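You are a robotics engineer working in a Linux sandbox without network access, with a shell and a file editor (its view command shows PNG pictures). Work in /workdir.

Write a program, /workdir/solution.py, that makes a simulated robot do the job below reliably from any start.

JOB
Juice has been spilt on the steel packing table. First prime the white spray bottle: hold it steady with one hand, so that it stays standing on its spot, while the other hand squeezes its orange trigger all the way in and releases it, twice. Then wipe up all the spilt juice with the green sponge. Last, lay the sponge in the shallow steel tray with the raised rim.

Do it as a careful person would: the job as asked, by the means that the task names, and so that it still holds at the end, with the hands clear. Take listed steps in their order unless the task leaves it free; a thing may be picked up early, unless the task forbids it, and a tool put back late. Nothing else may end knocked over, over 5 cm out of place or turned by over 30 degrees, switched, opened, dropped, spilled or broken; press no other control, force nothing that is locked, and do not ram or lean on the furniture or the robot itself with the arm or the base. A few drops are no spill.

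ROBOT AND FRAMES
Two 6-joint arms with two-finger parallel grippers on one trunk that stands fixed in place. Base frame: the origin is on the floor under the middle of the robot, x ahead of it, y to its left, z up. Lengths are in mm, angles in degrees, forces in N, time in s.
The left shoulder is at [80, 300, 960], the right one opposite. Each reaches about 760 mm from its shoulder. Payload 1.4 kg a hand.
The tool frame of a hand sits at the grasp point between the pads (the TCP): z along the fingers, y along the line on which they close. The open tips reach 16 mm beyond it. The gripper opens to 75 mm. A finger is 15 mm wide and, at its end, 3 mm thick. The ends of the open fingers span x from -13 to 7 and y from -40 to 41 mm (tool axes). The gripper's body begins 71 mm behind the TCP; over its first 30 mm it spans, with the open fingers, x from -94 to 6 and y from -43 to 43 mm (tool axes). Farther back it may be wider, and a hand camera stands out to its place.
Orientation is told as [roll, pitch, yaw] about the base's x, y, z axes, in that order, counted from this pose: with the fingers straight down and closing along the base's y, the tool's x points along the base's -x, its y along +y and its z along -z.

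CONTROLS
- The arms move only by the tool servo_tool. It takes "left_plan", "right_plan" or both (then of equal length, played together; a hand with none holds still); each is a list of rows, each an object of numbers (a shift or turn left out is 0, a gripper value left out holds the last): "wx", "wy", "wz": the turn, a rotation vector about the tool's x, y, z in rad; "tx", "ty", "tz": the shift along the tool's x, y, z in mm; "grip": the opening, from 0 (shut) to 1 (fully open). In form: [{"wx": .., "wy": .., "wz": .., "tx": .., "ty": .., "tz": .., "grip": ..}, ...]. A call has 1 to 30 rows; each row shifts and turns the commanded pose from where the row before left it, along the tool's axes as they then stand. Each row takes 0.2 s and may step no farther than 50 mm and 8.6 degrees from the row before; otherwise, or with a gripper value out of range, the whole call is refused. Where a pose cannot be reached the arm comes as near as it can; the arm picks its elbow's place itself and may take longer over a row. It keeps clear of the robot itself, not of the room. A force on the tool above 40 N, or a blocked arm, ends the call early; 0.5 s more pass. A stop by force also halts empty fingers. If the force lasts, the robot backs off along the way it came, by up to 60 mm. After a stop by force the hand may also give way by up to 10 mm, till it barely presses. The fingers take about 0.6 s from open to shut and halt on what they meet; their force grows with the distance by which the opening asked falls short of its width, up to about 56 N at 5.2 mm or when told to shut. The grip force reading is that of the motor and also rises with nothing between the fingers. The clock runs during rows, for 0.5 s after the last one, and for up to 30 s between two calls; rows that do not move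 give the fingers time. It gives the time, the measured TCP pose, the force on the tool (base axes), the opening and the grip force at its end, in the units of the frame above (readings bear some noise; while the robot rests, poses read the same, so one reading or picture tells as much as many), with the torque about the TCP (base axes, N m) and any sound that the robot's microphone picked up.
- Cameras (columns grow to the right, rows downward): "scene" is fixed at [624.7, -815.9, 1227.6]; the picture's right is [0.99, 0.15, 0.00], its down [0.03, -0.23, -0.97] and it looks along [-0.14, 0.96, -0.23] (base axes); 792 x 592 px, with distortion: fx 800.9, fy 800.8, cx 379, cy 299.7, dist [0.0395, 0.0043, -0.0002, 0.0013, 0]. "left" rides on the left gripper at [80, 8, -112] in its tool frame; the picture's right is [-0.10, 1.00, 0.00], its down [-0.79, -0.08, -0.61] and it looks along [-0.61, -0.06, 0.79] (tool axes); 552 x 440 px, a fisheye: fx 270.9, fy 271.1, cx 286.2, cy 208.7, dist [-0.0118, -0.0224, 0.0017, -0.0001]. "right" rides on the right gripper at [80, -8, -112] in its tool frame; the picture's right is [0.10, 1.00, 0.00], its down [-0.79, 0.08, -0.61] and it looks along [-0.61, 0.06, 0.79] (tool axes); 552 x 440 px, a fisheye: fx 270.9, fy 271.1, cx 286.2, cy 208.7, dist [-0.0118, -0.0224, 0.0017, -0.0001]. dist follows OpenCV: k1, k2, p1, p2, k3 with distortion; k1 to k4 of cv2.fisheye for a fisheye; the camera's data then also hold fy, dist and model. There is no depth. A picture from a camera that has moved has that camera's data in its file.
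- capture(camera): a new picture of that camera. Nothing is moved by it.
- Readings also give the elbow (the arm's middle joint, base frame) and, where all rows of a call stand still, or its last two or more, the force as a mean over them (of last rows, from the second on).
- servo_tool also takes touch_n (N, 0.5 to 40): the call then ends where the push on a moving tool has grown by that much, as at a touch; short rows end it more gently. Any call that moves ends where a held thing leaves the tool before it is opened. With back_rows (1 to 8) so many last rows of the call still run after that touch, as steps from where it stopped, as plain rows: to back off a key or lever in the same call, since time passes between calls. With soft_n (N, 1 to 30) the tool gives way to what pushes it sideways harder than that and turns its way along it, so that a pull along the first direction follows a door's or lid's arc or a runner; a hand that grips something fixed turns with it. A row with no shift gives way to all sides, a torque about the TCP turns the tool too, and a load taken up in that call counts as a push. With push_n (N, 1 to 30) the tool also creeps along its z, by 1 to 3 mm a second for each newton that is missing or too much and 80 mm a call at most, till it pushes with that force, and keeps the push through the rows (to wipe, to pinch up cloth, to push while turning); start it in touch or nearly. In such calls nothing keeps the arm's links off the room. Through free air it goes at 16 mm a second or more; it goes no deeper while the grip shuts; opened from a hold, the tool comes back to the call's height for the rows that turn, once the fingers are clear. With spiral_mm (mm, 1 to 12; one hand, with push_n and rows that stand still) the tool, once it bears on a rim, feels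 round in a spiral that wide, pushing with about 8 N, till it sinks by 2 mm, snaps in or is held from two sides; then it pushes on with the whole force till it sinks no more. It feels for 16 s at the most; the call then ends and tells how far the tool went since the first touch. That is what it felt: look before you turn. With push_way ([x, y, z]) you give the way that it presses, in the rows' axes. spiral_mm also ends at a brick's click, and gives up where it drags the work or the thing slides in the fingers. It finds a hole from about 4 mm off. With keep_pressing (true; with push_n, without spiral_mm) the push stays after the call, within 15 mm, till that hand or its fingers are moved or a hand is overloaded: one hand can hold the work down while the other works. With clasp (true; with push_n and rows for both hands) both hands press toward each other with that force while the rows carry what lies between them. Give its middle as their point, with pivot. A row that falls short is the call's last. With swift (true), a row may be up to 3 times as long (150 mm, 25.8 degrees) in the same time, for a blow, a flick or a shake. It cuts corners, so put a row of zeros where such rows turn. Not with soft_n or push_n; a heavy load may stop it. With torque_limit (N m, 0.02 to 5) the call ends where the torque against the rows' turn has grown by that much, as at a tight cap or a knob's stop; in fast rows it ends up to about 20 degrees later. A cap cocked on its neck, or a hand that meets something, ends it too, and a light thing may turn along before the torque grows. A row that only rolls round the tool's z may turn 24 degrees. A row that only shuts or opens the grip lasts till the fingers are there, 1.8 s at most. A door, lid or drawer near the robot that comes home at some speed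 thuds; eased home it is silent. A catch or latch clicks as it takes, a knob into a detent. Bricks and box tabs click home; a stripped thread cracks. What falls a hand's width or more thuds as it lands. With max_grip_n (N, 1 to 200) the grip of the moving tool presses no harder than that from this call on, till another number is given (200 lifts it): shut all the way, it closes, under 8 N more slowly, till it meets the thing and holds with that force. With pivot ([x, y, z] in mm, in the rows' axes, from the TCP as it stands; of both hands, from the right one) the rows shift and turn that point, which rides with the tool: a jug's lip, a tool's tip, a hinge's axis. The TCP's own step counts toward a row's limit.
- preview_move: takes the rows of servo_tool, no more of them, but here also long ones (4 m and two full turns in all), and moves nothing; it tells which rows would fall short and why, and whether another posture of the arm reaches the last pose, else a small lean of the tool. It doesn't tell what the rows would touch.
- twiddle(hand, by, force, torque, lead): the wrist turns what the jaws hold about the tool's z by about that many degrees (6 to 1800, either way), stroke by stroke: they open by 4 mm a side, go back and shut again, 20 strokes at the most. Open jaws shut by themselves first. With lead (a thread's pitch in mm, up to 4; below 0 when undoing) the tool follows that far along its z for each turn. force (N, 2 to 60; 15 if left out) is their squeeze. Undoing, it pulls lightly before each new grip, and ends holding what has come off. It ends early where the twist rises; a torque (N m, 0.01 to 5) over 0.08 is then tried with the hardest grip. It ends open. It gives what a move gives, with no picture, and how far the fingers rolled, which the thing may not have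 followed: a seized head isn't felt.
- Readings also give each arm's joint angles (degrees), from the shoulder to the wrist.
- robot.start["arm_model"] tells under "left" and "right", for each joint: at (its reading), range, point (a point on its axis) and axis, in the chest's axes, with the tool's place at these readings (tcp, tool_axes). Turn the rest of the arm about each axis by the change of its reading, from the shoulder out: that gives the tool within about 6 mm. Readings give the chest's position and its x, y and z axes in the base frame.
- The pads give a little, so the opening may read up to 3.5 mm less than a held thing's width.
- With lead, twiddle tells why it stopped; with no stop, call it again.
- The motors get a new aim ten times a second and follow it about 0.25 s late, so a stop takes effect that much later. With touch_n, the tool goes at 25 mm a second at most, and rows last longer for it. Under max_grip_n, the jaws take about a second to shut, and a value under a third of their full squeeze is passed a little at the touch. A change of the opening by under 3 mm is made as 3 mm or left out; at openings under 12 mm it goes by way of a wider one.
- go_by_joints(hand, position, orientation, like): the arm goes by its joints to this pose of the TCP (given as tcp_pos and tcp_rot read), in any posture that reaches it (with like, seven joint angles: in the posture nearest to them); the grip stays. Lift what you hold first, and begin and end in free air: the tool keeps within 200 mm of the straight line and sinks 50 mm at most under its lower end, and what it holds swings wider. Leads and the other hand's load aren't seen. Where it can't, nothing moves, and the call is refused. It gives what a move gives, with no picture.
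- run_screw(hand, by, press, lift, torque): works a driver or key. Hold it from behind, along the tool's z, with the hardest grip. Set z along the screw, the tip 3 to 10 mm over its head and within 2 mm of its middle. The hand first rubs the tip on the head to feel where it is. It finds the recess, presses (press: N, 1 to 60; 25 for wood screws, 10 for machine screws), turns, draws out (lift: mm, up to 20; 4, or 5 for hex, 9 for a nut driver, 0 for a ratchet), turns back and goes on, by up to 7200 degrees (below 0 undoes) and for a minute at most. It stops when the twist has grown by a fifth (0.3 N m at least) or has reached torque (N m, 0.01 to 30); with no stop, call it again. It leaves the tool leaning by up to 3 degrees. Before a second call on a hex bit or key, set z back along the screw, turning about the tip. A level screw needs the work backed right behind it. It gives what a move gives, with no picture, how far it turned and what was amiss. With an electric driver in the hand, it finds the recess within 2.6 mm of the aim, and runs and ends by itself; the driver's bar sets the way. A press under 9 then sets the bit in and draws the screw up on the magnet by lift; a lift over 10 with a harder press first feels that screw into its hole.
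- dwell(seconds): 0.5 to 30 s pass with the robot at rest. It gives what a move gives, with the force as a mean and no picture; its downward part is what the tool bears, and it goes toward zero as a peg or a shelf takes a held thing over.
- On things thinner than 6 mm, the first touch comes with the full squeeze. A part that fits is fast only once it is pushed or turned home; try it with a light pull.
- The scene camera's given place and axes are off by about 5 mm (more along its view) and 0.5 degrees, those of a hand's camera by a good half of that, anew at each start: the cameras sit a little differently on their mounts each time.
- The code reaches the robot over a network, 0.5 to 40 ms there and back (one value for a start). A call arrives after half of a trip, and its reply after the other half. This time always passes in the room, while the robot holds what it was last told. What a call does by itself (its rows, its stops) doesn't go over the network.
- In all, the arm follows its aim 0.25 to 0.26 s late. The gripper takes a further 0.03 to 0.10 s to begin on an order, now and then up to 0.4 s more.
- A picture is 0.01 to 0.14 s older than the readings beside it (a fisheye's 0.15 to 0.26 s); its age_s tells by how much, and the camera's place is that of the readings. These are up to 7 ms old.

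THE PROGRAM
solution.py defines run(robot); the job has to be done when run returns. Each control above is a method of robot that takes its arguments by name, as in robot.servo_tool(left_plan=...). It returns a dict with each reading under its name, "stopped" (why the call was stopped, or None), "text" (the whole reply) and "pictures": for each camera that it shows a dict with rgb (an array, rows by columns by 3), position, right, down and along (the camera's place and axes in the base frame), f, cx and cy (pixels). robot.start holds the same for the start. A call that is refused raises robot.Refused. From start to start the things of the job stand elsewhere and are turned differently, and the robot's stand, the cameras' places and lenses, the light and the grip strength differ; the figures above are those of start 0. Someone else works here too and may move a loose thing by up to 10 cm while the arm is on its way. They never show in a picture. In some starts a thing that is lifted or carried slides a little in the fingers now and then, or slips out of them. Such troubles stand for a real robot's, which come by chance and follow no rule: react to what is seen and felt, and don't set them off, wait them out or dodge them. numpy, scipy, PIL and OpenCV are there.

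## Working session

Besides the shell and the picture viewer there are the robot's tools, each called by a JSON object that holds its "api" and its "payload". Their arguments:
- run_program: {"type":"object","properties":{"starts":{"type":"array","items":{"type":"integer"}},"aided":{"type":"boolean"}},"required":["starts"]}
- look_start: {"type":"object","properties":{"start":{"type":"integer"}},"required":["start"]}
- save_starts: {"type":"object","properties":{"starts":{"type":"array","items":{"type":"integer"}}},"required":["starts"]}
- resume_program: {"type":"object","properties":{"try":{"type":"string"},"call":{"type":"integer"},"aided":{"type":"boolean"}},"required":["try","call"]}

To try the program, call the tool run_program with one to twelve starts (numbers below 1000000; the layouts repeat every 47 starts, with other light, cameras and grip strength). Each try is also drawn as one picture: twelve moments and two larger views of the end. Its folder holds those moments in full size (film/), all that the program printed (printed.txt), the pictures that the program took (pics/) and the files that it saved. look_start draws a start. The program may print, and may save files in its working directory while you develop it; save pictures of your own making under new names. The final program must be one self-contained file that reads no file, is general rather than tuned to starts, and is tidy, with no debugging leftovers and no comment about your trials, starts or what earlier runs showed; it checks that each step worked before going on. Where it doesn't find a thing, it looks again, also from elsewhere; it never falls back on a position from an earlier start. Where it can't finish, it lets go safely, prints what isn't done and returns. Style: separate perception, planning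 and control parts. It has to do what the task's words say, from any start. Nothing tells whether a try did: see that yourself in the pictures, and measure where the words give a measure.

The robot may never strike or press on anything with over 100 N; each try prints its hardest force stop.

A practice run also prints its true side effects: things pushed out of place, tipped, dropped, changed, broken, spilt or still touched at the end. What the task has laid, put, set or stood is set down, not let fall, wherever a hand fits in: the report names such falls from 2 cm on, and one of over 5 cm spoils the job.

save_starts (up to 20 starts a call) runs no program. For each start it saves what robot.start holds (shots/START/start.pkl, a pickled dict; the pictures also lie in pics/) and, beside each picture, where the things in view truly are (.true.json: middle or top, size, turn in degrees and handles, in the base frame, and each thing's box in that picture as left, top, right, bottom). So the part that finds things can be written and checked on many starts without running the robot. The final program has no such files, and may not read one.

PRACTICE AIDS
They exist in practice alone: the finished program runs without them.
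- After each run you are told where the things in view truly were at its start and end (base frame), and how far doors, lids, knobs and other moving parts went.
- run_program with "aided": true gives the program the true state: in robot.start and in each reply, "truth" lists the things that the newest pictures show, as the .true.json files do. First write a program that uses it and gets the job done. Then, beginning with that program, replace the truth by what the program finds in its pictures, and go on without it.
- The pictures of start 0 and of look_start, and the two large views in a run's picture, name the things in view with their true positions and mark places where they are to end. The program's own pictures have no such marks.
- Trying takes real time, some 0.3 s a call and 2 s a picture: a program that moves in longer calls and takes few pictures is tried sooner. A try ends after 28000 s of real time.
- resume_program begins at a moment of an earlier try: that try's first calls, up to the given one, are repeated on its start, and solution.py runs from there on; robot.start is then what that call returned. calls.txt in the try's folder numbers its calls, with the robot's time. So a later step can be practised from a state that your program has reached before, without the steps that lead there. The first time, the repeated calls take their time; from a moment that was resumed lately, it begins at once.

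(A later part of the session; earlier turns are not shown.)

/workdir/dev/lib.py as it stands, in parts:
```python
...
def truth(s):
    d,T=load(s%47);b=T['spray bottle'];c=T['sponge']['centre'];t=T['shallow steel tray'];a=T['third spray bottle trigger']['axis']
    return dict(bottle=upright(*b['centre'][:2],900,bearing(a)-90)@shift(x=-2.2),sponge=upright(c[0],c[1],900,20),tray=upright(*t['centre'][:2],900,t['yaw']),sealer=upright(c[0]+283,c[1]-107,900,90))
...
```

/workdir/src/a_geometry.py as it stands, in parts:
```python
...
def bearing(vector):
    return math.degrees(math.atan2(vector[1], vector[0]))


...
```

```bash
cd /workdir && cat src/f_control.py src/g_job.py; cat dev/logger.py
```

```text
# =============================================================================
# CONTROL
# =============================================================================

class Arms:
    """Moves the hands to true poses, going by the readings and the estimate of their errors."""

    # How far each joint's aim has to lead before the joint overcomes its friction.
    SLACK = np.radians([0.15, 0.7, 0.45, 0.35, 0.2, 0.15])

    def __init__(self, robot):
        self.robot, self.readings, self.estimate = robot, dict(robot.start), Estimate()
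        self.lead = {hand: np.zeros(6) for hand in HANDS}

    def joints(self, hand):
        return np.radians(np.delete(self.readings[hand + "_joint angles"], 2))

    def read_pose(self, hand):
        rotation = Rotation.from_euler("xyz", self.readings[hand + "_tcp_rot"], degrees=True).as_matrix()
        return pose(rotation @ FINGERS_DOWN, self.readings[hand + "_tcp_pos"])

    def tool(self, hand):
        return self.estimate.tool(hand, self.joints(hand))

    def opening(self, hand):
        return self.readings[hand + "_width"]

    def grip_force(self, hand):
        return self.readings[hand + "_finger_force"]

    def holds(self, hand):
        return self.grip_force(hand) > 2.5 and self.opening(hand) > 12

    def balls(self, hand):
        joints = self.joints(hand) + self.estimate.offsets(hand)
        centres, radii = arm_balls(hand, joints, self.opening(hand))
        return apply(self.tool(hand) @ inverse(forward(hand, joints)[0]), centres), radii

    def servo(self, hand, path, openings=None, **options):
        """Steps through rows of joint readings, taking up the slack; tells whether it got to the last."""
        joints, lead, slack = self.joints(hand), self.lead[hand], self.SLACK.copy()
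        slack[1] *= np.linalg.norm(self.tool(hand)[:2, 3] - (TURRET_X, SIDE[hand] * TURRET_Y)) / 650
        aims = [joints + lead]
        for before, after in zip([joints, *path], path):
            lead = np.clip(lead + 3 * (after - before), -slack, slack)
            aims.append(after + lead)
        poses = forward(hand, aims)[0]
        rows = [dict(zip(("tx", "ty", "tz", "wx", "wy", "wz"), difference(inverse(before) @ after, pose()).tolist()))
                for before, after in zip(poses, poses[1:])]
        for row, opening in zip(rows, [] if openings is None else openings):
            row["grip"] = float(np.clip(opening / FULL_OPENING, 0, 1))
        self.lead[hand] = np.zeros(6)
        for first in range(0, len(rows), 30):
            reply = self.robot.servo_tool(**{hand + "_plan": rows[first:first + 30]}, **options)
            self.readings.update(reply)
            if reply["stopped"] or "out of reach" in reply["text"]:
                LOG("servo stop", hand, reply["stopped"], [l for l in reply["text"].split("\n") if "reach" in l])
                return False
        self.lead[hand] = np.clip(aims[-1] - self.joints(hand), -slack, slack)
        return True

    def follow(self, hand, tools, step=24.0):
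        """Moves along true poses by step mm a row at most, and comes to rest."""
        corners = np.array([self.joints(hand)] + [self.estimate.reading(hand, tool) for tool in tools])
        poses = forward(hand, corners)[0]
        rows = np.r_[0, np.cumsum([np.max(np.divide(gap(*pair), (step, step / 5))) + 1e-6
                                   for pair in zip(poses, poses[1:])])]
        marks = np.interp(np.linspace(0, rows[-1], math.ceil(rows[-1]) + 1)[1:-1], rows, range(len(rows)))
        path = [solve(hand, between(poses[int(mark)], poses[int(mark) + 1], mark % 1))[0] for mark in marks]
        path += [corners[-1]] * 2
        for _ in range(6):
            if self.servo(hand, path):
                return True
            if "left the tool" not in self.readings["text"] or not self.holds(hand):
                break
            path = path[np.abs(path - self.joints(hand)).sum(1).argmin():]
        return False

    def settle(self, hand, tool):
        """Moves straight to a true pose and makes up for what the soft joints fall short. The last
        millimetres are left to the wrist, which sticks the least."""
        for tolerance in np.linspace(1, 2, 8):
            here = self.tool(hand)
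            error = (inverse(here) @ tool)[:3, 3]
            if abs(error[2]) > 2.2 * tolerance or math.hypot(*error[:2]) > 6 * tolerance or gap(here, tool)[1] > 3 * tolerance:
                target = tool
            elif math.hypot(*error[:2]) > tolerance:
                joints = solve(hand, here)[0]
                rate = slope(lambda q: forward(hand, q)[0][:3, 3], joints)[:, 3:5]
                joints[3:5] += np.linalg.lstsq(rate, here[:3, :3] @ error, rcond=None)[0]
                target = forward(hand, joints)[0]
            else:
                break
            if not self.follow(hand, [target], 10):
                break
        if gap(self.tool(hand), tool)[0] > 6:
            raise Setback(f"the {hand} hand did not get to where it was sent")

    def nudge(self, hand, vector, step=12.0):
        """Shifts a hand's aim; against something firm, that changes how hard it presses."""
        return self.follow(hand, [shift(*vector) @ self.tool(hand)], step)

    def grip(self, hand, opening, force=200):
        self.servo(hand, [self.joints(hand)] * 2, [opening] * 2, max_grip_n=force)
        return self.opening(hand)


# Poses for the left and the right hand from which to look, in the order in which they are tried.
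TABLE_VIEWS = [(pose(aim(-25, 58), (370, 150, 1120)), pose(aim(10, 58), (370, -190, 1120))),
               (pose(aim(-45, 62), (340, 90, 1120)), pose(aim(30, 64), (330, -230, 1120))),
               (pose(aim(-5, 66), (310, 210, 1110)), pose(aim(-12, 50), (390, -120, 1150)))]
BOTTLE_VIEWS = [(pose(aim(-10, 22), (360, 220, 1150)), pose(aim(40, 22), (340, -100, 1150))),
                (pose(aim(-35, 26), (380, 350, 1170)), pose(aim(20, 26), (330, 0, 1190))),
                (pose(aim(-30, 15), (330, 120, 1130)), pose(aim(45, 15), (380, -230, 1130)))]
PARKED = {hand: pose(aim(0, 58), (330, SIDE[hand] * 340, 1150)) for hand in HANDS}


class Worker:
    """Looks round, and takes hold of things, moves them and lets go of them."""

    def __init__(self, robot):
        self.arms = Arms(robot)
        self.eyes, self.estimate = Eyes(self.arms), self.arms.estimate
        self.random = np.random.default_rng(0)
        self.loads, self.ways_out = {}, {}

    def scene(self):
        return Scene({name: self.estimate.place(name) for name in self.estimate.known},
                     {hand: self.estimate.offsets(hand).copy() for hand in HANDS}, self.eyes.spill)

    def raise_hands(self):
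        for hand in HANDS:
            tool = self.arms.tool(hand)
            if tool[2, 3] < TABLE_Z + 100:
                self.arms.follow(hand, [pose(aim(bearing(-tool[:3, 0]), 85), (*tool[:2, 3], TABLE_Z + 115))])

    def travel(self, hand, tool):
        here = self.arms.tool(hand)
        if max(gap(here, tool)) < 12:
            return
        way = find_way(self.scene(), hand, solve(hand, here)[0], solve(hand, tool)[0],
                       self.arms.balls(OTHER[hand]), self.random)
        if not self.arms.follow(hand, way):
            raise Setback(f"the {hand} hand was stopped on its way")

    def look_from(self, tools):
        for hand, tool in zip(HANDS, tools):
            with suppress(Setback):
                self.travel(hand, tool)
        return [self.eyes.look(hand) for hand in HANDS]

    def survey(self, names, vantages):
        """Looks from one pair of poses after the other until all the named things are found."""
        for tools in vantages:
            views = self.look_from(tools)
            if "sealer" in self.estimate.known:
                for view in views:
                    self.eyes.track("sealer", view)
            else:
                self.eyes.find("sealer", views)
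            names = [name for name in names if not self.eyes.find(name, views)]
            if not names:
                return views
        raise Setback("not found: " + ", ".join(names))

    def confirm(self, hand, name):
        """Makes sure with a hand's camera that a thing still stands where it was seen."""
        expected, view = self.estimate.place(name), self.eyes.look(hand)
        if not (self.eyes.track(name, view) or self.eyes.find(name, [view])):
            raise Setback(f"the {name} is not where it was")
        if max(gap(expected, self.estimate.place(name))) > 12:
            raise Setback(f"the {name} has moved")

    def close_in(self, hand, name, stages):
        """Takes the open hand through poses in a thing's frame, looking at the thing at each."""
        if OTHER[hand] not in self.loads:
            self.travel(OTHER[hand], PARKED[OTHER[hand]])
        self.travel(hand, self.estimate.place(name) @ stages[0])
        self.confirm(hand, name)
        self.ways_out[hand] = self.estimate.place(name) @ stages[0]
        for stage in stages[1:]:
            self.arms.settle(hand, self.estimate.place(name) @ stage)
            self.confirm(hand, name)
            self.arms.settle(hand, self.estimate.place(name) @ stage)

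    def load_pose(self, load):
        return self.arms.tool(load.hand) @ inverse(load.grasp)

    def check_hold(self, load):
        if self.arms.grip_force(load.hand) < 2.5 or self.arms.opening(load.hand) < load.opening - 12:
            del self.loads[load.hand]
            raise Setback(f"the {load.name} is not in the hand")

    def let_go(self, hand):
        """Lowers what the hand holds until it rests on something, opens the hand and backs away."""
        load = self.loads.pop(hand, None)
        if load:
            height = self.load_pose(load)[2, 3] - TABLE_Z
            if height > 4:
                self.arms.nudge(hand, -height * UP, 6)
            self.estimate.move(load.name, self.load_pose(load), 5)
        if self.arms.opening(hand) < FULL_OPENING - 2:
            self.arms.grip(hand, FULL_OPENING)
        if hand in self.ways_out:
            self.arms.follow(hand, [self.ways_out.pop(hand)], 12)


class Primer:
    """Primes the bottle with both hands."""

    HOLD_FORCE, CARRY_FORCE, LIFT = 15, 30, 7.0

    def __init__(self, worker):
        self.worker, self.arms, self.estimate = worker, worker.arms, worker.estimate
        self.spot, self.squeezes = None, 0

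    def close_in(self, hand, grasp):
        self.worker.close_in(hand, "bottle", [grasp.tool @ shift(z=-back) for back in (STANDOFF, 45, 24, 12, 0)])

    def take_hold(self, hand, hold, force):
        self.close_in(hand, hold)
        bottle = self.estimate.place("bottle")
        if self.spot is None:
            self.spot = bottle
        load = Load("bottle", hand, inverse(bottle) @ self.arms.tool(hand), hold.width)
        self.arms.grip(hand, hold.width + 12)
        if abs(self.arms.grip(hand, 0, force) - hold.width) > 9:
            raise Setback("the hand has not closed on the bottle")
        LOG("hold", hold.width, self.arms.opening(hand), self.arms.grip_force(hand))
        self.estimate.move("bottle", bottle, 2.5)
        self.worker.loads[hand] = load
        return load

    def move_bottle(self, load, goal):
        """Takes the bottle to goal, barely off the table, and stands it there."""
        worker, lift = self.worker, shift(z=self.LIFT)
        start = self.estimate.place("bottle")
        path = find_carry(worker.scene(), load, lift @ start, lift @ goal, worker.random)
        for frame in path[::2 if gap(start, goal)[0] > 50 else 10] + [goal]:
            self.arms.settle(load.hand, frame @ load.grasp)
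            worker.ways_out[load.hand] = frame @ load.grasp @ shift(z=-STANDOFF)
            self.estimate.move("bottle", frame, 1.5)
            worker.check_hold(load)

    def squeeze(self, hand, grasp):
        """One squeeze and release. The hand follows the trigger, so that the finger behind the collar stays put."""
        arms, bottle = self.arms, self.estimate.place("bottle")
        start = arms.tool(hand)
        backward = start[:3, 1] * -np.sign(start[:3, 1] @ bottle[:3, 0])
        openings = np.arange(grasp.width, 32, -4.0)
        moved = 0.0
        for opening, step in zip(openings, [0.0] + [2.0] * len(openings)):
            arms.servo(hand, [self.estimate.reading(hand, shift(*step * backward) @ arms.tool(hand))], [opening])
            moved += step
            LOG("squeeze", opening, arms.opening(hand), arms.grip_force(hand))
            if arms.grip_force(hand) > 22:
                break
        width = arms.grip(hand, 0, 45)
        LOG("squeezed", width, arms.grip_force(hand))
        self.worker.eyes.look(hand)
        here = arms.tool(hand)
        shares = np.linspace(0.2, 1, 5)
        arms.servo(hand, [self.estimate.reading(hand, shift(*-moved * share * backward) @ here) for share in shares], width + (FULL_OPENING - width) * shares)
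        if not 2 * COLLAR_RADIUS + 1 < width < grasp.width - 8:
            raise Setback("the trigger has not gone all the way in")
        self.squeezes += 1

    def prime(self):
        worker = self.worker
        worker.survey(["bottle"], BOTTLE_VIEWS)
        if self.squeezes < 2:
            plan = plan_priming(worker.scene(), worker.random)
            LOG("plan", plan.cost, plan.holder, plan.hold.tool[:3, 3], plan.squeeze * 10, difference(plan.stand, pose()) * [1, 1, 1, 57, 57, 57])
            moves, hand = max(gap(plan.stand, pose())) > 1, OTHER[plan.holder]
            load = self.take_hold(plan.holder, plan.hold, self.CARRY_FORCE if moves else self.HOLD_FORCE)
            if moves:
                self.move_bottle(load, self.estimate.place("bottle") @ plan.stand)
            worker.travel(hand, self.estimate.place("bottle") @ one(squeeze_grasps, plan.squeeze).tool @ shift(z=-STANDOFF))
            worker.confirm(hand, "bottle")
            grasp = revise_squeeze(worker.scene(), hand, plan.squeeze, self.arms.balls(load.hand), worker.random)
            self.close_in(hand, grasp)
            while self.squeezes < 2:
                worker.check_hold(load)
                self.arms.settle(hand, self.estimate.place("bottle") @ grasp.tool)
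                self.squeeze(hand, grasp)
                self.estimate.move("bottle", self.estimate.place("bottle"), 2)
                worker.confirm(hand, "bottle")
            worker.let_go(hand)
            worker.travel(hand, PARKED[hand])
        elif self.astray():
            load = self.take_hold(*plan_hold(worker.scene(), self.spot, worker.random), self.CARRY_FORCE)
        else:
            return
        if self.astray():
            self.move_bottle(load, self.spot)
        worker.let_go(load.hand)
        worker.confirm(load.hand, "bottle")

    def astray(self):
        return max(gap(self.estimate.place("bottle"), self.spot)) > 10


class Wiper:
    """Wipes up the spill and puts the sponge away."""

    CARRY_HEIGHT, PRESS = 34.0, 12.0

    def __init__(self, worker):
        self.worker, self.arms, self.estimate = worker, worker.arms, worker.estimate
        self.wet, self.table = None, None

    def take_sponge(self, use):
        worker = self.worker
        load = plan_sponge_grasp(worker.scene(), use)
        LOG("sponge grasp", load.hand, load.grasp[:3, 2:].T.ravel())
        worker.close_in(load.hand, "sponge", [shift(z=height) @ load.grasp for height in (70, 36, 0)])
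        self.arms.grip(load.hand, load.opening)
        LOG("sponge held", self.arms.opening(load.hand), self.arms.grip_force(load.hand))
        worker.loads[load.hand] = load
        worker.check_hold(load)
        return load

    def move_sponge(self, load, start, goal):
        """Lifts the sponge a little, carries it over goal and lowers it there."""
        worker, lift = self.worker, shift(z=self.CARRY_HEIGHT)
        path = [frame @ load.grasp for frame in find_carry(worker.scene(), load, lift @ start, lift @ goal, worker.random)]
        self.arms.settle(load.hand, path[0])
        self.arms.follow(load.hand, path[1:], 15)
        worker.ways_out[load.hand] = shift(z=36) @ self.arms.tool(load.hand)
        worker.check_hold(load)
        self.arms.settle(load.hand, shift(z=8) @ goal @ load.grasp)
        worker.check_hold(load)
        self.arms.nudge(load.hand, -10 * UP, 5)

    def wipe_once(self):
        worker = self.worker
        load = self.take_sponge(partial(plan_strokes, self.wet))
        strokes, rest = plan_strokes(self.wet, worker.scene(), load)[1], plan_rest(worker.scene(), load, self.table)
        self.move_sponge(load, self.estimate.place("sponge"), strokes[0])
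        self.arms.nudge(load.hand, -self.PRESS * UP, 6)
        sunk = shift(z=worker.load_pose(load)[2, 3] - TABLE_Z)
        LOG("pressed", sunk[2, 3], self.arms.readings[load.hand + "_ft_force"], len(strokes))
        self.arms.follow(load.hand, [sunk @ frame @ load.grasp for frame in strokes + strokes[::-1]], 10)
        LOG("wiped", worker.load_pose(load)[:3, 3] - strokes[0][:3, 3], self.arms.readings[load.hand + "_ft_force"], self.arms.grip_force(load.hand))
        self.arms.nudge(load.hand, (self.PRESS + 10) * UP)
        worker.check_hold(load)
        self.move_sponge(load, strokes[0], rest)
        worker.let_go(load.hand)

    def inspect(self):
        """Finds sponge and tray anew, and what is left of the juice."""
        eyes = self.worker.eyes
        views = self.worker.survey(["sponge", "tray"], TABLE_VIEWS)
        screens = eyes.screens("spill") + [(part, self.estimate.place("tray")) for part in TRAY]
        juice, shown = zip(*(juice_near(view, eyes.spill, screens) for view in views))
        self.wet = np.vstack([*juice, eyes.spill[~np.any(shown, 0)]])
        LOG("inspect", [len(j) for j in juice], [round(s.mean(), 2) for s in shown], len(self.wet))
        if self.table is None:
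            corners = [apply(frame, part.corners) for part, frame in screens if part.colour != "dark"]
            self.table = ConvexHull(np.vstack(corners + [eyes.spill])[:, :2])

    def sponge_in_tray(self):
        corners = apply(inverse(self.estimate.place("tray")) @ self.estimate.place("sponge"), SPONGE[0].corners)
        return (np.abs(corners[:, :2]) < TRAY_SIZE[:2] / 2 - 10).all()

    def wipe(self):
        self.inspect()
        for _ in range(4):
            if not len(self.wet):
                return
            self.wipe_once()
            self.inspect()
        raise Setback("some juice will not come off")

    def put_away(self):
        worker = self.worker
        self.inspect()
        if not self.sponge_in_tray():
            load = self.take_sponge(plan_laying)
            self.move_sponge(load, self.estimate.place("sponge"), plan_laying(worker.scene(), load)[1])
            worker.let_go(load.hand)
            self.inspect()
        if not self.sponge_in_tray():
            raise Setback("the sponge does not lie in the tray")


def run(robot):
    worker = Worker(robot)
    primer, wiper = Primer(worker), Wiper(worker)
    steps = [("finding the things", partial(worker.survey, ["sponge", "tray", "spill"], TABLE_VIEWS)),
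             ("priming the bottle", primer.prime),
             ("wiping up the juice", wiper.wipe),
             ("laying the sponge in the tray", wiper.put_away)]
    worker.raise_hands()
    for index, (title, step) in enumerate(steps):
        for _ in range(4):
            try:
                step()
                break
            except (Setback, robot.Refused) as setback:
                print(f"{title}: {setback}")
                LOG("SETBACK", title, setback)
                for hand in sorted(HANDS, key=worker.loads.__contains__):
                    worker.let_go(hand)
        else:
            print("Not done: " + ", ".join(title for title, _ in steps[index:]))
            return
    print("Done.")

import pickle as _pickle, time as _time
class _Log:
    def __init__(s, robot):
        s._r = robot; s.start = robot.start; s.Refused = robot.Refused; s.log = [("start", {}, robot.start)]
    def __getattr__(s, name):
        f = getattr(s._r, name)
        def g(**kw):
            r = f(**kw); s.log.append((name, kw, r)); return r
        return g
    def dump(s):
        _pickle.dump([(a, b, dict(c)) for a, b, c in s.log], open("log.pkl", "wb"))
_inner_run = run
def run(robot):
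    global _LOG
    _LOG = r = _Log(robot)
    try: _inner_run(r)
    finally:
        r.dump(); print("cpu", round(_time.process_time(), 1), "calls", len(r.log))
_LINES=[]
def LOG(*a):
    np.set_printoptions(precision=1,suppress=True,linewidth=200,legacy='1.25')
    open("log.txt","a").write("%d %.0fs "%(len(_LOG.log)-1,[r for _,_,r in _LOG.log if "time_s" in r][-1]["time_s"])+" ".join(str(round(x,2)) if isinstance(x,float) else str(x) for x in a)+"\n")
_VIEWS=[]
_look0=Eyes.look
def _look(s,hand):
    v=_look0(s,hand);e=s.estimate
    _VIEWS.append(dict(call=len(_LOG.log)-1,hand=hand,frame=v.frame.copy(),hidden=np.packbits(v.hidden),places={n:e.place(n) for n in e.known},tools={h:s.arms.tool(h) for h in HANDS},state=e.state.copy(),spill=s.spill))
    _pickle.dump(_VIEWS,open("views.pkl","wb"))
    return v
Eyes.look=_look
```

```bash
cd /workdir && cat dev/t7.py dev/lib.py dev/sum.sh; ls; ls tries 2>/dev/null | tail -12; dev/sum.sh 013 plan
```

```text
from lib import *
import time,os
from multiprocessing import Pool
def desc(T): z=T[:3,2];return 'az%d dip%d roll%d p%s'%(bearing(z),-np.degrees(np.arcsin(z[2])),np.degrees(np.arcsin(T[2,1])),T[:3,3].round().astype(int))
def job(s):
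    G=truth(s);g=lattice(np.arange(-50,50,2),np.arange(-35,35,2),(0,));sp=G['sealer'][:3,3]+[-185,-42,0]+g[np.hypot(g[:,0]/52,g[:,1]/38)<1];sc=Scene(G,{h:np.zeros(6) for h in HANDS},sp);t=time.time();R=np.random.default_rng(int(os.environ.get('SEED',0)))
    o='%d d%d yaw%d rel%s '%(s,np.hypot(*(G['bottle'][:2,3]-[60,-300])),bearing(G['bottle'][:3,0]),(G['bottle']-G['sealer'])[:2,3].round().astype(int))
    try:
        p=plan_priming(sc,R)
        o+='%.1f %s H[%s] S[%s] %s'%(p.cost,p.holder[0],desc(p.hold.tool),desc(one(squeeze_grasps,p.squeeze).tool),err(G['bottle']@p.stand,G['bottle'])[[0,1,5]].round() if max(gap(p.stand,pose()))>1 else '')
        if max(gap(p.stand,pose()))>1:
            find_carry(sc,Load('bottle',p.holder,p.hold.tool,p.hold.width),shift(z=7)@G['bottle'],shift(z=7)@G['bottle']@p.stand,R)
    except Setback as e: o+=' !!'+str(e)
    return o+' %.0fs'%(time.time()-t)
if __name__=='__main__':
  for n in ('bottle','head','trigger','sponge','sealer','tray'):field(n)
  with Pool(2) as P:
    for o in P.imap(job,[int(a) for a in sys.argv[1:]] or range(47)):print(o,flush=True)
import sys,glob as _g
for _f in sorted(_g.glob('/workdir/src/[a-z]_*.py')): exec(compile(open(_f).read(),_f,'exec'))
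from util import load,pics,snum,save,tile,allstarts,pickle,glob,rect,grid
np.set_printoptions(precision=1,suppress=True,linewidth=200)
def rd(r,h): return pose(Rotation.from_euler('xyz',r[h+'_tcp_rot'],degrees=True).as_matrix()@FINGERS_DOWN,r[h+'_tcp_pos'])
def rq(r,h): return np.radians(np.delete(r[h+'_joint angles'],2))
def mkview(c,p,r):
    v=View(p)
    for h in HANDS:
        C,R=arm_balls(h,rq(r,h),r[h+'_width']);v.hide(C,R+(4 if h==c else 18))
    return v
def truth(s):
    d,T=load(s%47);b=T['spray bottle'];c=T['sponge']['centre'];t=T['shallow steel tray'];a=T['third spray bottle trigger']['axis']
    return dict(bottle=upright(*b['centre'][:2],900,bearing(a)-90)@shift(x=-2.2),sponge=upright(c[0],c[1],900,20),tray=upright(*t['centre'][:2],900,t['yaw']),sealer=upright(c[0]+283,c[1]-107,900,90))
def draw(v,items,sc=3,pad=25,box=None):
    im=cv2.resize(v.rgb,None,fx=sc,fy=sc,interpolation=cv2.INTER_CUBIC);A=[]
    for parts,F in items:
        P,_,o=outline(parts,apply(inverse(F),v.eye),max(1.2,2*np.linalg.norm(apply(F,parts[-1].corners[0])-v.eye)/v.focal[0]));px=v.project(apply(F,P));px=px[v.shows(px)];A.append(px)
        for x,y in px: cv2.circle(im,(int(round((x+.5)*sc-.5)),int(round((y+.5)*sc-.5))),1,(0,255,255) if parts[0].colour not in('blue','green') else (255,0,255),-1)
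    A=np.vstack(A)
    if len(A) and pad is not None:
        lo=np.maximum(A.min(0)-pad,0).astype(int)*sc;hi=(A.max(0)+pad).astype(int)*sc;im=im[lo[1]:hi[1],lo[0]:hi[0]]
    return im[::-1,::-1]
def err(F,G): return np.r_[F[:3,3]-G[:3,3],np.degrees(turn_vector(F[:3,:3]@G[:3,:3].T))]
def jac(h,q):
    T=forward(h,q)[0];return np.array([err(forward(h,q+1e-4*e)[0],T) for e in np.eye(6)]).T/np.degrees(1e-4)
def calview(c,p,r):
    v=mkview(c,p,r);w,I=square_up(v,np.eye(3),4. if c!='scene' else .6)
    if c=='scene': v.frame=pose(turn(w)@v.frame[:3,:3],v.eye);v.doubt=(6,.2);return v
    q=rq(r,c);T=forward(c,q)[0];M=inverse(T)@v.frame;dq=np.zeros(6)
    for i in range(3):
        e=np.degrees(turn_vector(turn(w)@T[:3,:3]@forward(c,q+dq)[0][:3,:3].T));dq[3:]+=np.radians(np.linalg.solve(jac(c,q+dq)[3:,3:],e))
    v.tool=forward(c,q+dq)[0];v.frame=v.tool@M;v.doubt=(6,.3);v.dq=dq;return v
def fitsz(im,w,h):
    s=min(w/im.shape[1],h/im.shape[0]);return cv2.resize(im,None,fx=s,fy=s,interpolation=cv2.INTER_AREA)
def LOG(*a): print(*a)
def views(run):
    run=run if '/' in run else glob.glob('/workdir/runs/'+run+'*')[0]
    L=pickle.load(open(run+'/log.pkl','rb'));out=[]
    for d in pickle.load(open(run+'/views.pkl','rb')):
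        v=View(L[d['call']][2]['pictures'][d['hand']]);v.frame=d['frame'];v.hidden=np.unpackbits(d['hidden'])[:v.hidden.size].reshape(v.hidden.shape);v.d=d;v.call=d['call'];v.hand=d['hand'];v.places=d['places'];v.run=run;out.append(v)
    return out
#!/bin/sh
# usage: sum.sh run pattern
for d in /workdir/runs/$1*; do echo "== $(basename $d)"; grep -E "$2" $d/log.txt | cut -c1-${3:-135}; done
__pycache__
build.sh
dev
old
pics
runs
shots
solution.py
src
start0
== 013_start143
10 22s plan 1.84 right [  3.1   9.3 154.2] [ 7.6  1.2  1.2 -0.8  9. ] [0. 0. 0. 0. 0. 0.]
38 73s plan 1.95 right [  3.7  11.8 160. ] [ 5.   1.7  0.8 -1.   7.1] [0. 0. 0. 0. 0. 0.]
69 123s plan 1.84 right [  3.2  10.2 155.6] [ 1.2  0.9  0.6 -0.5  7.5] [0. 0. 0. 0. 0. 0.]
== 013_start144
10 24s plan 4.27 right [-26.4  -0.1 123. ] [-9.8 -0.  -0.9  0.4  0.4] [-3.3 -0.4  0.   0.   0.   8.9]
26 70s plan 4.01 right [-28.5  -0.4 125. ] [-1.8  0.1 -0.1  1.9  4.5] [-6.5  4.   0.   0.   0.   7.1]
36 105s plan 3.94 right [-27.5   0.2 129.5] [-8.   0.1 -1.4 -0.2  3.3] [-5.4  4.6  0.   0.   0.   6.8]
43 139s plan 4.09 right [-25.8  -0.4 123.5] [-9.9  0.1 -1.1  0.2  0.2] [-7.2  3.4  0.   0.   0.   9.6]
== 013_start146
10 23s plan 8.32 left [-33.9   0.  108.2] [ 9.8  0.1 -8.1  1.9 -3.4] [ -1.9 -10.1   0.    0.    0.  -16.7]
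106 153s plan 2.57 left [-24.4   1.2 125.4] [ 6.   0.1 -8.3  1.3  3.8] [0. 0. 0. 0. 0. 0.]
== 013_start147
10 24s plan 5.2 right [ -3.4  -6.4 149.3] [-9.4  2.1 -3.3  2.1  2.1] [0. 0. 0. 0. 0. 0.]
36 73s plan 5.93 right [ -5.6 -11.3 150.6] [-9.8  2.5 -4.   0.1 -5. ] [0. 0. 0. 0. 0. 0.]
== 013_start150
10 23s plan 13.1 right [ 47.4   0.9 253.4] [  3.8   5.7 -10.    4.2  -6.8] [0. 0. 0. 0. 0. 0.]
99 140s plan 11.07 right [ 47.    0.6 253.5] [  3.1   5.2 -10.    1.7  -4.2] [0. 0. 0. 0. 0. 0.]
== 013_start152
10 23s plan 8.21 right [ 46.9  -1.1 252.1] [ 9.9 -4.1 -7.9 -0.1 -1.7] [0. 0. 0. 0. 0. 0.]
== 013_start154
10 22s plan 11.13 right [ -9.4   9.1 167.8] [-4.5 -9.8  2.  -6.2  2.7] [0. 0. 0. 0. 0. 0.]
91 128s plan 9.45 left [ 44.5  -0.1 255.7] [-3.1 -1.8 -9.1 -3.7  1.5] [ 1.  10.5  0.   0.   0.  -1.9]
124 188s plan 7.83 left [ 39.1  -0.  256. ] [-10.   -1.7  -8.2  -2.7  -1.3] [-1.4  9.1  0.   0.   0.  -2.7]
== 013_start160
10 22s plan 9.15 left [-34.7   0.6 107.7] [ 7.9  0.1 -6.8 -0.5 -2.8] [-10.5 -21.    0.    0.    0.  -33.4]
```

```bash
cd /workdir/dev && cat > lay.py <<'E'
from lib import *
o=[]
for s in range(47):
    G=truth(s);b=G['bottle'];p=b[:2,3]
    o.append((np.hypot(*(p-[60,-300])),'%d: dR%d dL%d yaw%d rel%s'%(s,np.hypot(*(p-[60,-300])),np.hypot(*(p-[60,300])),bearing(b[:3,0]),(b-G['sealer'])[:2,3].round().astype(int))))
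print(' | '.join(x for _,x in sorted(o)))
E
python3 lay.py; dev=1; ./sum.sh 013 "SETBACK|hold |squeezed" 100
```

```text
29: dR666 dL641 yaw-51 rel[-72  55] | 36: dR667 dL580 yaw-160 rel[-112  118] | 37: dR684 dL610 yaw-120 rel[-134  107] | 27: dR685 dL564 yaw178 rel[-116   53] | 7: dR685 dL592 yaw-1 rel[-95  76] | 16: dR688 dL595 yaw-19 rel[-142   77] | 4: dR693 dL495 yaw-68 rel[-169  124] | 2: dR695 dL571 yaw-169 rel[-157  158] | 25: dR697 dL523 yaw120 rel[-144  154] | 46: dR698 dL573 yaw95 rel[-155  110] | 18: dR699 dL566 yaw-70 rel[-160  168] | 28: dR702 dL518 yaw18 rel[-147  164] | 40: dR704 dL589 yaw-148 rel[-90 100] | 32: dR710 dL561 yaw-160 rel[-160  186] | 43: dR717 dL610 yaw60 rel[-120  145] | 23: dR718 dL533 yaw-18 rel[-130  170] | 14: dR719 dL550 yaw-94 rel[-166  105] | 17: dR723 dL682 yaw107 rel[-68  75] | 6: dR727 dL592 yaw7 rel[-130  126] | 45: dR728 dL551 yaw-10 rel[-163  166] | 20: dR733 dL539 yaw-174 rel[-172  182] | 44: dR733 dL578 yaw-151 rel[-139  146] | 3: dR735 dL610 yaw39 rel[-64 118] | 11: dR735 dL590 yaw-103 rel[-129  138] | 10: dR736 dL579 yaw34 rel[-88  99] | 31: dR741 dL601 yaw-53 rel[-118  184] | 38: dR748 dL591 yaw177 rel[-75 152] | 21: dR755 dL559 yaw13 rel[-150  191] | 8: dR761 dL611 yaw126 rel[-55  98] | 0: dR765 dL660 yaw119 rel[-66  52] | 9: dR768 dL721 yaw-171 rel[-73  85] | 13: dR771 dL619 yaw95 rel[-146  153] | 19: dR777 dL598 yaw-13 rel[-162  183] | 5: dR781 dL612 yaw-33 rel[-150  123] | 35: dR781 dL644 yaw81 rel[-73 140] | 34: dR782 dL665 yaw89 rel[-57  68] | 24: dR795 dL648 yaw53 rel[-66 153] | 30: dR803 dL713 yaw-106 rel[-64  41] | 33: dR816 dL678 yaw-135 rel[-86 149] | 12: dR818 dL652 yaw-22 rel[ 42 181] | 26: dR835 dL705 yaw75 rel[-61 144] | 41: dR861 dL655 yaw153 rel[-49 188] | 42: dR899 dL767 yaw0 rel[ 56 160] | 15: dR905 dL770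 yaw-169 rel[ 59 166] | 22: dR915 dL761 yaw21 rel[ 54 191] | 1: dR917 dL763 yaw8 rel[ 56 193] | 39: dR923 dL731 yaw-9 rel[ 28 192]
== 013_start143
32 63s SETBACK priming the bottle the hand has not closed on the bottle
63 114s SETBACK priming the bottle the hand has not closed on the bottle
88 156s hold 47.88 55.1 13.9
116 186s squeezed 52.5 45.8
126 196s squeezed 52.5 36.2
== 013_start144
21 59s SETBACK priming the bottle the bottle is not where it was
31 94s SETBACK priming the bottle the bottle is not where it was
39 130s SETBACK priming the bottle the bottle is not where it was
46 166s SETBACK priming the bottle the bottle is not where it was
== 013_start146
35 73s hold 51.58 52.6 30.9
97 139s squeezed 33.8 43.8
99 141s SETBACK priming the bottle the trigger has not gone all the way in
127 190s hold 47.99 49.8 10.2
151 218s squeezed 48.5 35.9
162 228s squeezed 49.4 39.2
273 396s SETBACK wiping up the juice no hand can take the sponge to where it is needed
290 432s SETBACK wiping up the juice there is no clear way for the sponge
296 441s SETBACK wiping up the juice no hand can take the sponge to where it is needed
298 441s SETBACK wiping up the juice no hand can take the sponge to where it is needed
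== 013_start147
30 63s SETBACK priming the bottle the hand has not closed on the bottle
56 106s hold 51.64 60.0 11.0
95 149s squeezed 50.9 44.2
105 159s squeezed 49.4 35.8
== 013_start150
37 68s hold 24.8 25.2 14.7
71 105s squeezed 46.8 41.0
90 125s squeezed 0.3 0.0
92 127s SETBACK priming the bottle the trigger has not gone all the way in
130 187s hold 24.75 24.6 13.6
157 217s squeezed 50.1 38.4
== 013_start152
41 73s hold 24.83 25.5 15.2
70 104s squeezed 48.8 48.9
81 115s squeezed 48.1 49.4
== 013_start154
42 72s hold 32.29 38.9 16.2
66 97s squeezed 47.2 43.8
81 112s squeezed 34.4 43.1
83 114s SETBACK priming the bottle the trigger has not gone all the way in
110 170s hold 24.78 23.9 30.0
118 178s SETBACK priming the bottle the left hand did not get to where it was sent
141 225s hold 24.8 23.9 30.4
200 286s squeezed 50.3 53.7
205 297s SETBACK priming the bottle there is no clear way for the bottle
231 340s SETBACK priming the bottle the hand has not closed on the bottle
== 013_start160
42 84s hold 51.51 52.4 29.0
104 152s squeezed 41.3 42.1
118 166s squeezed 42.9 44.4
```

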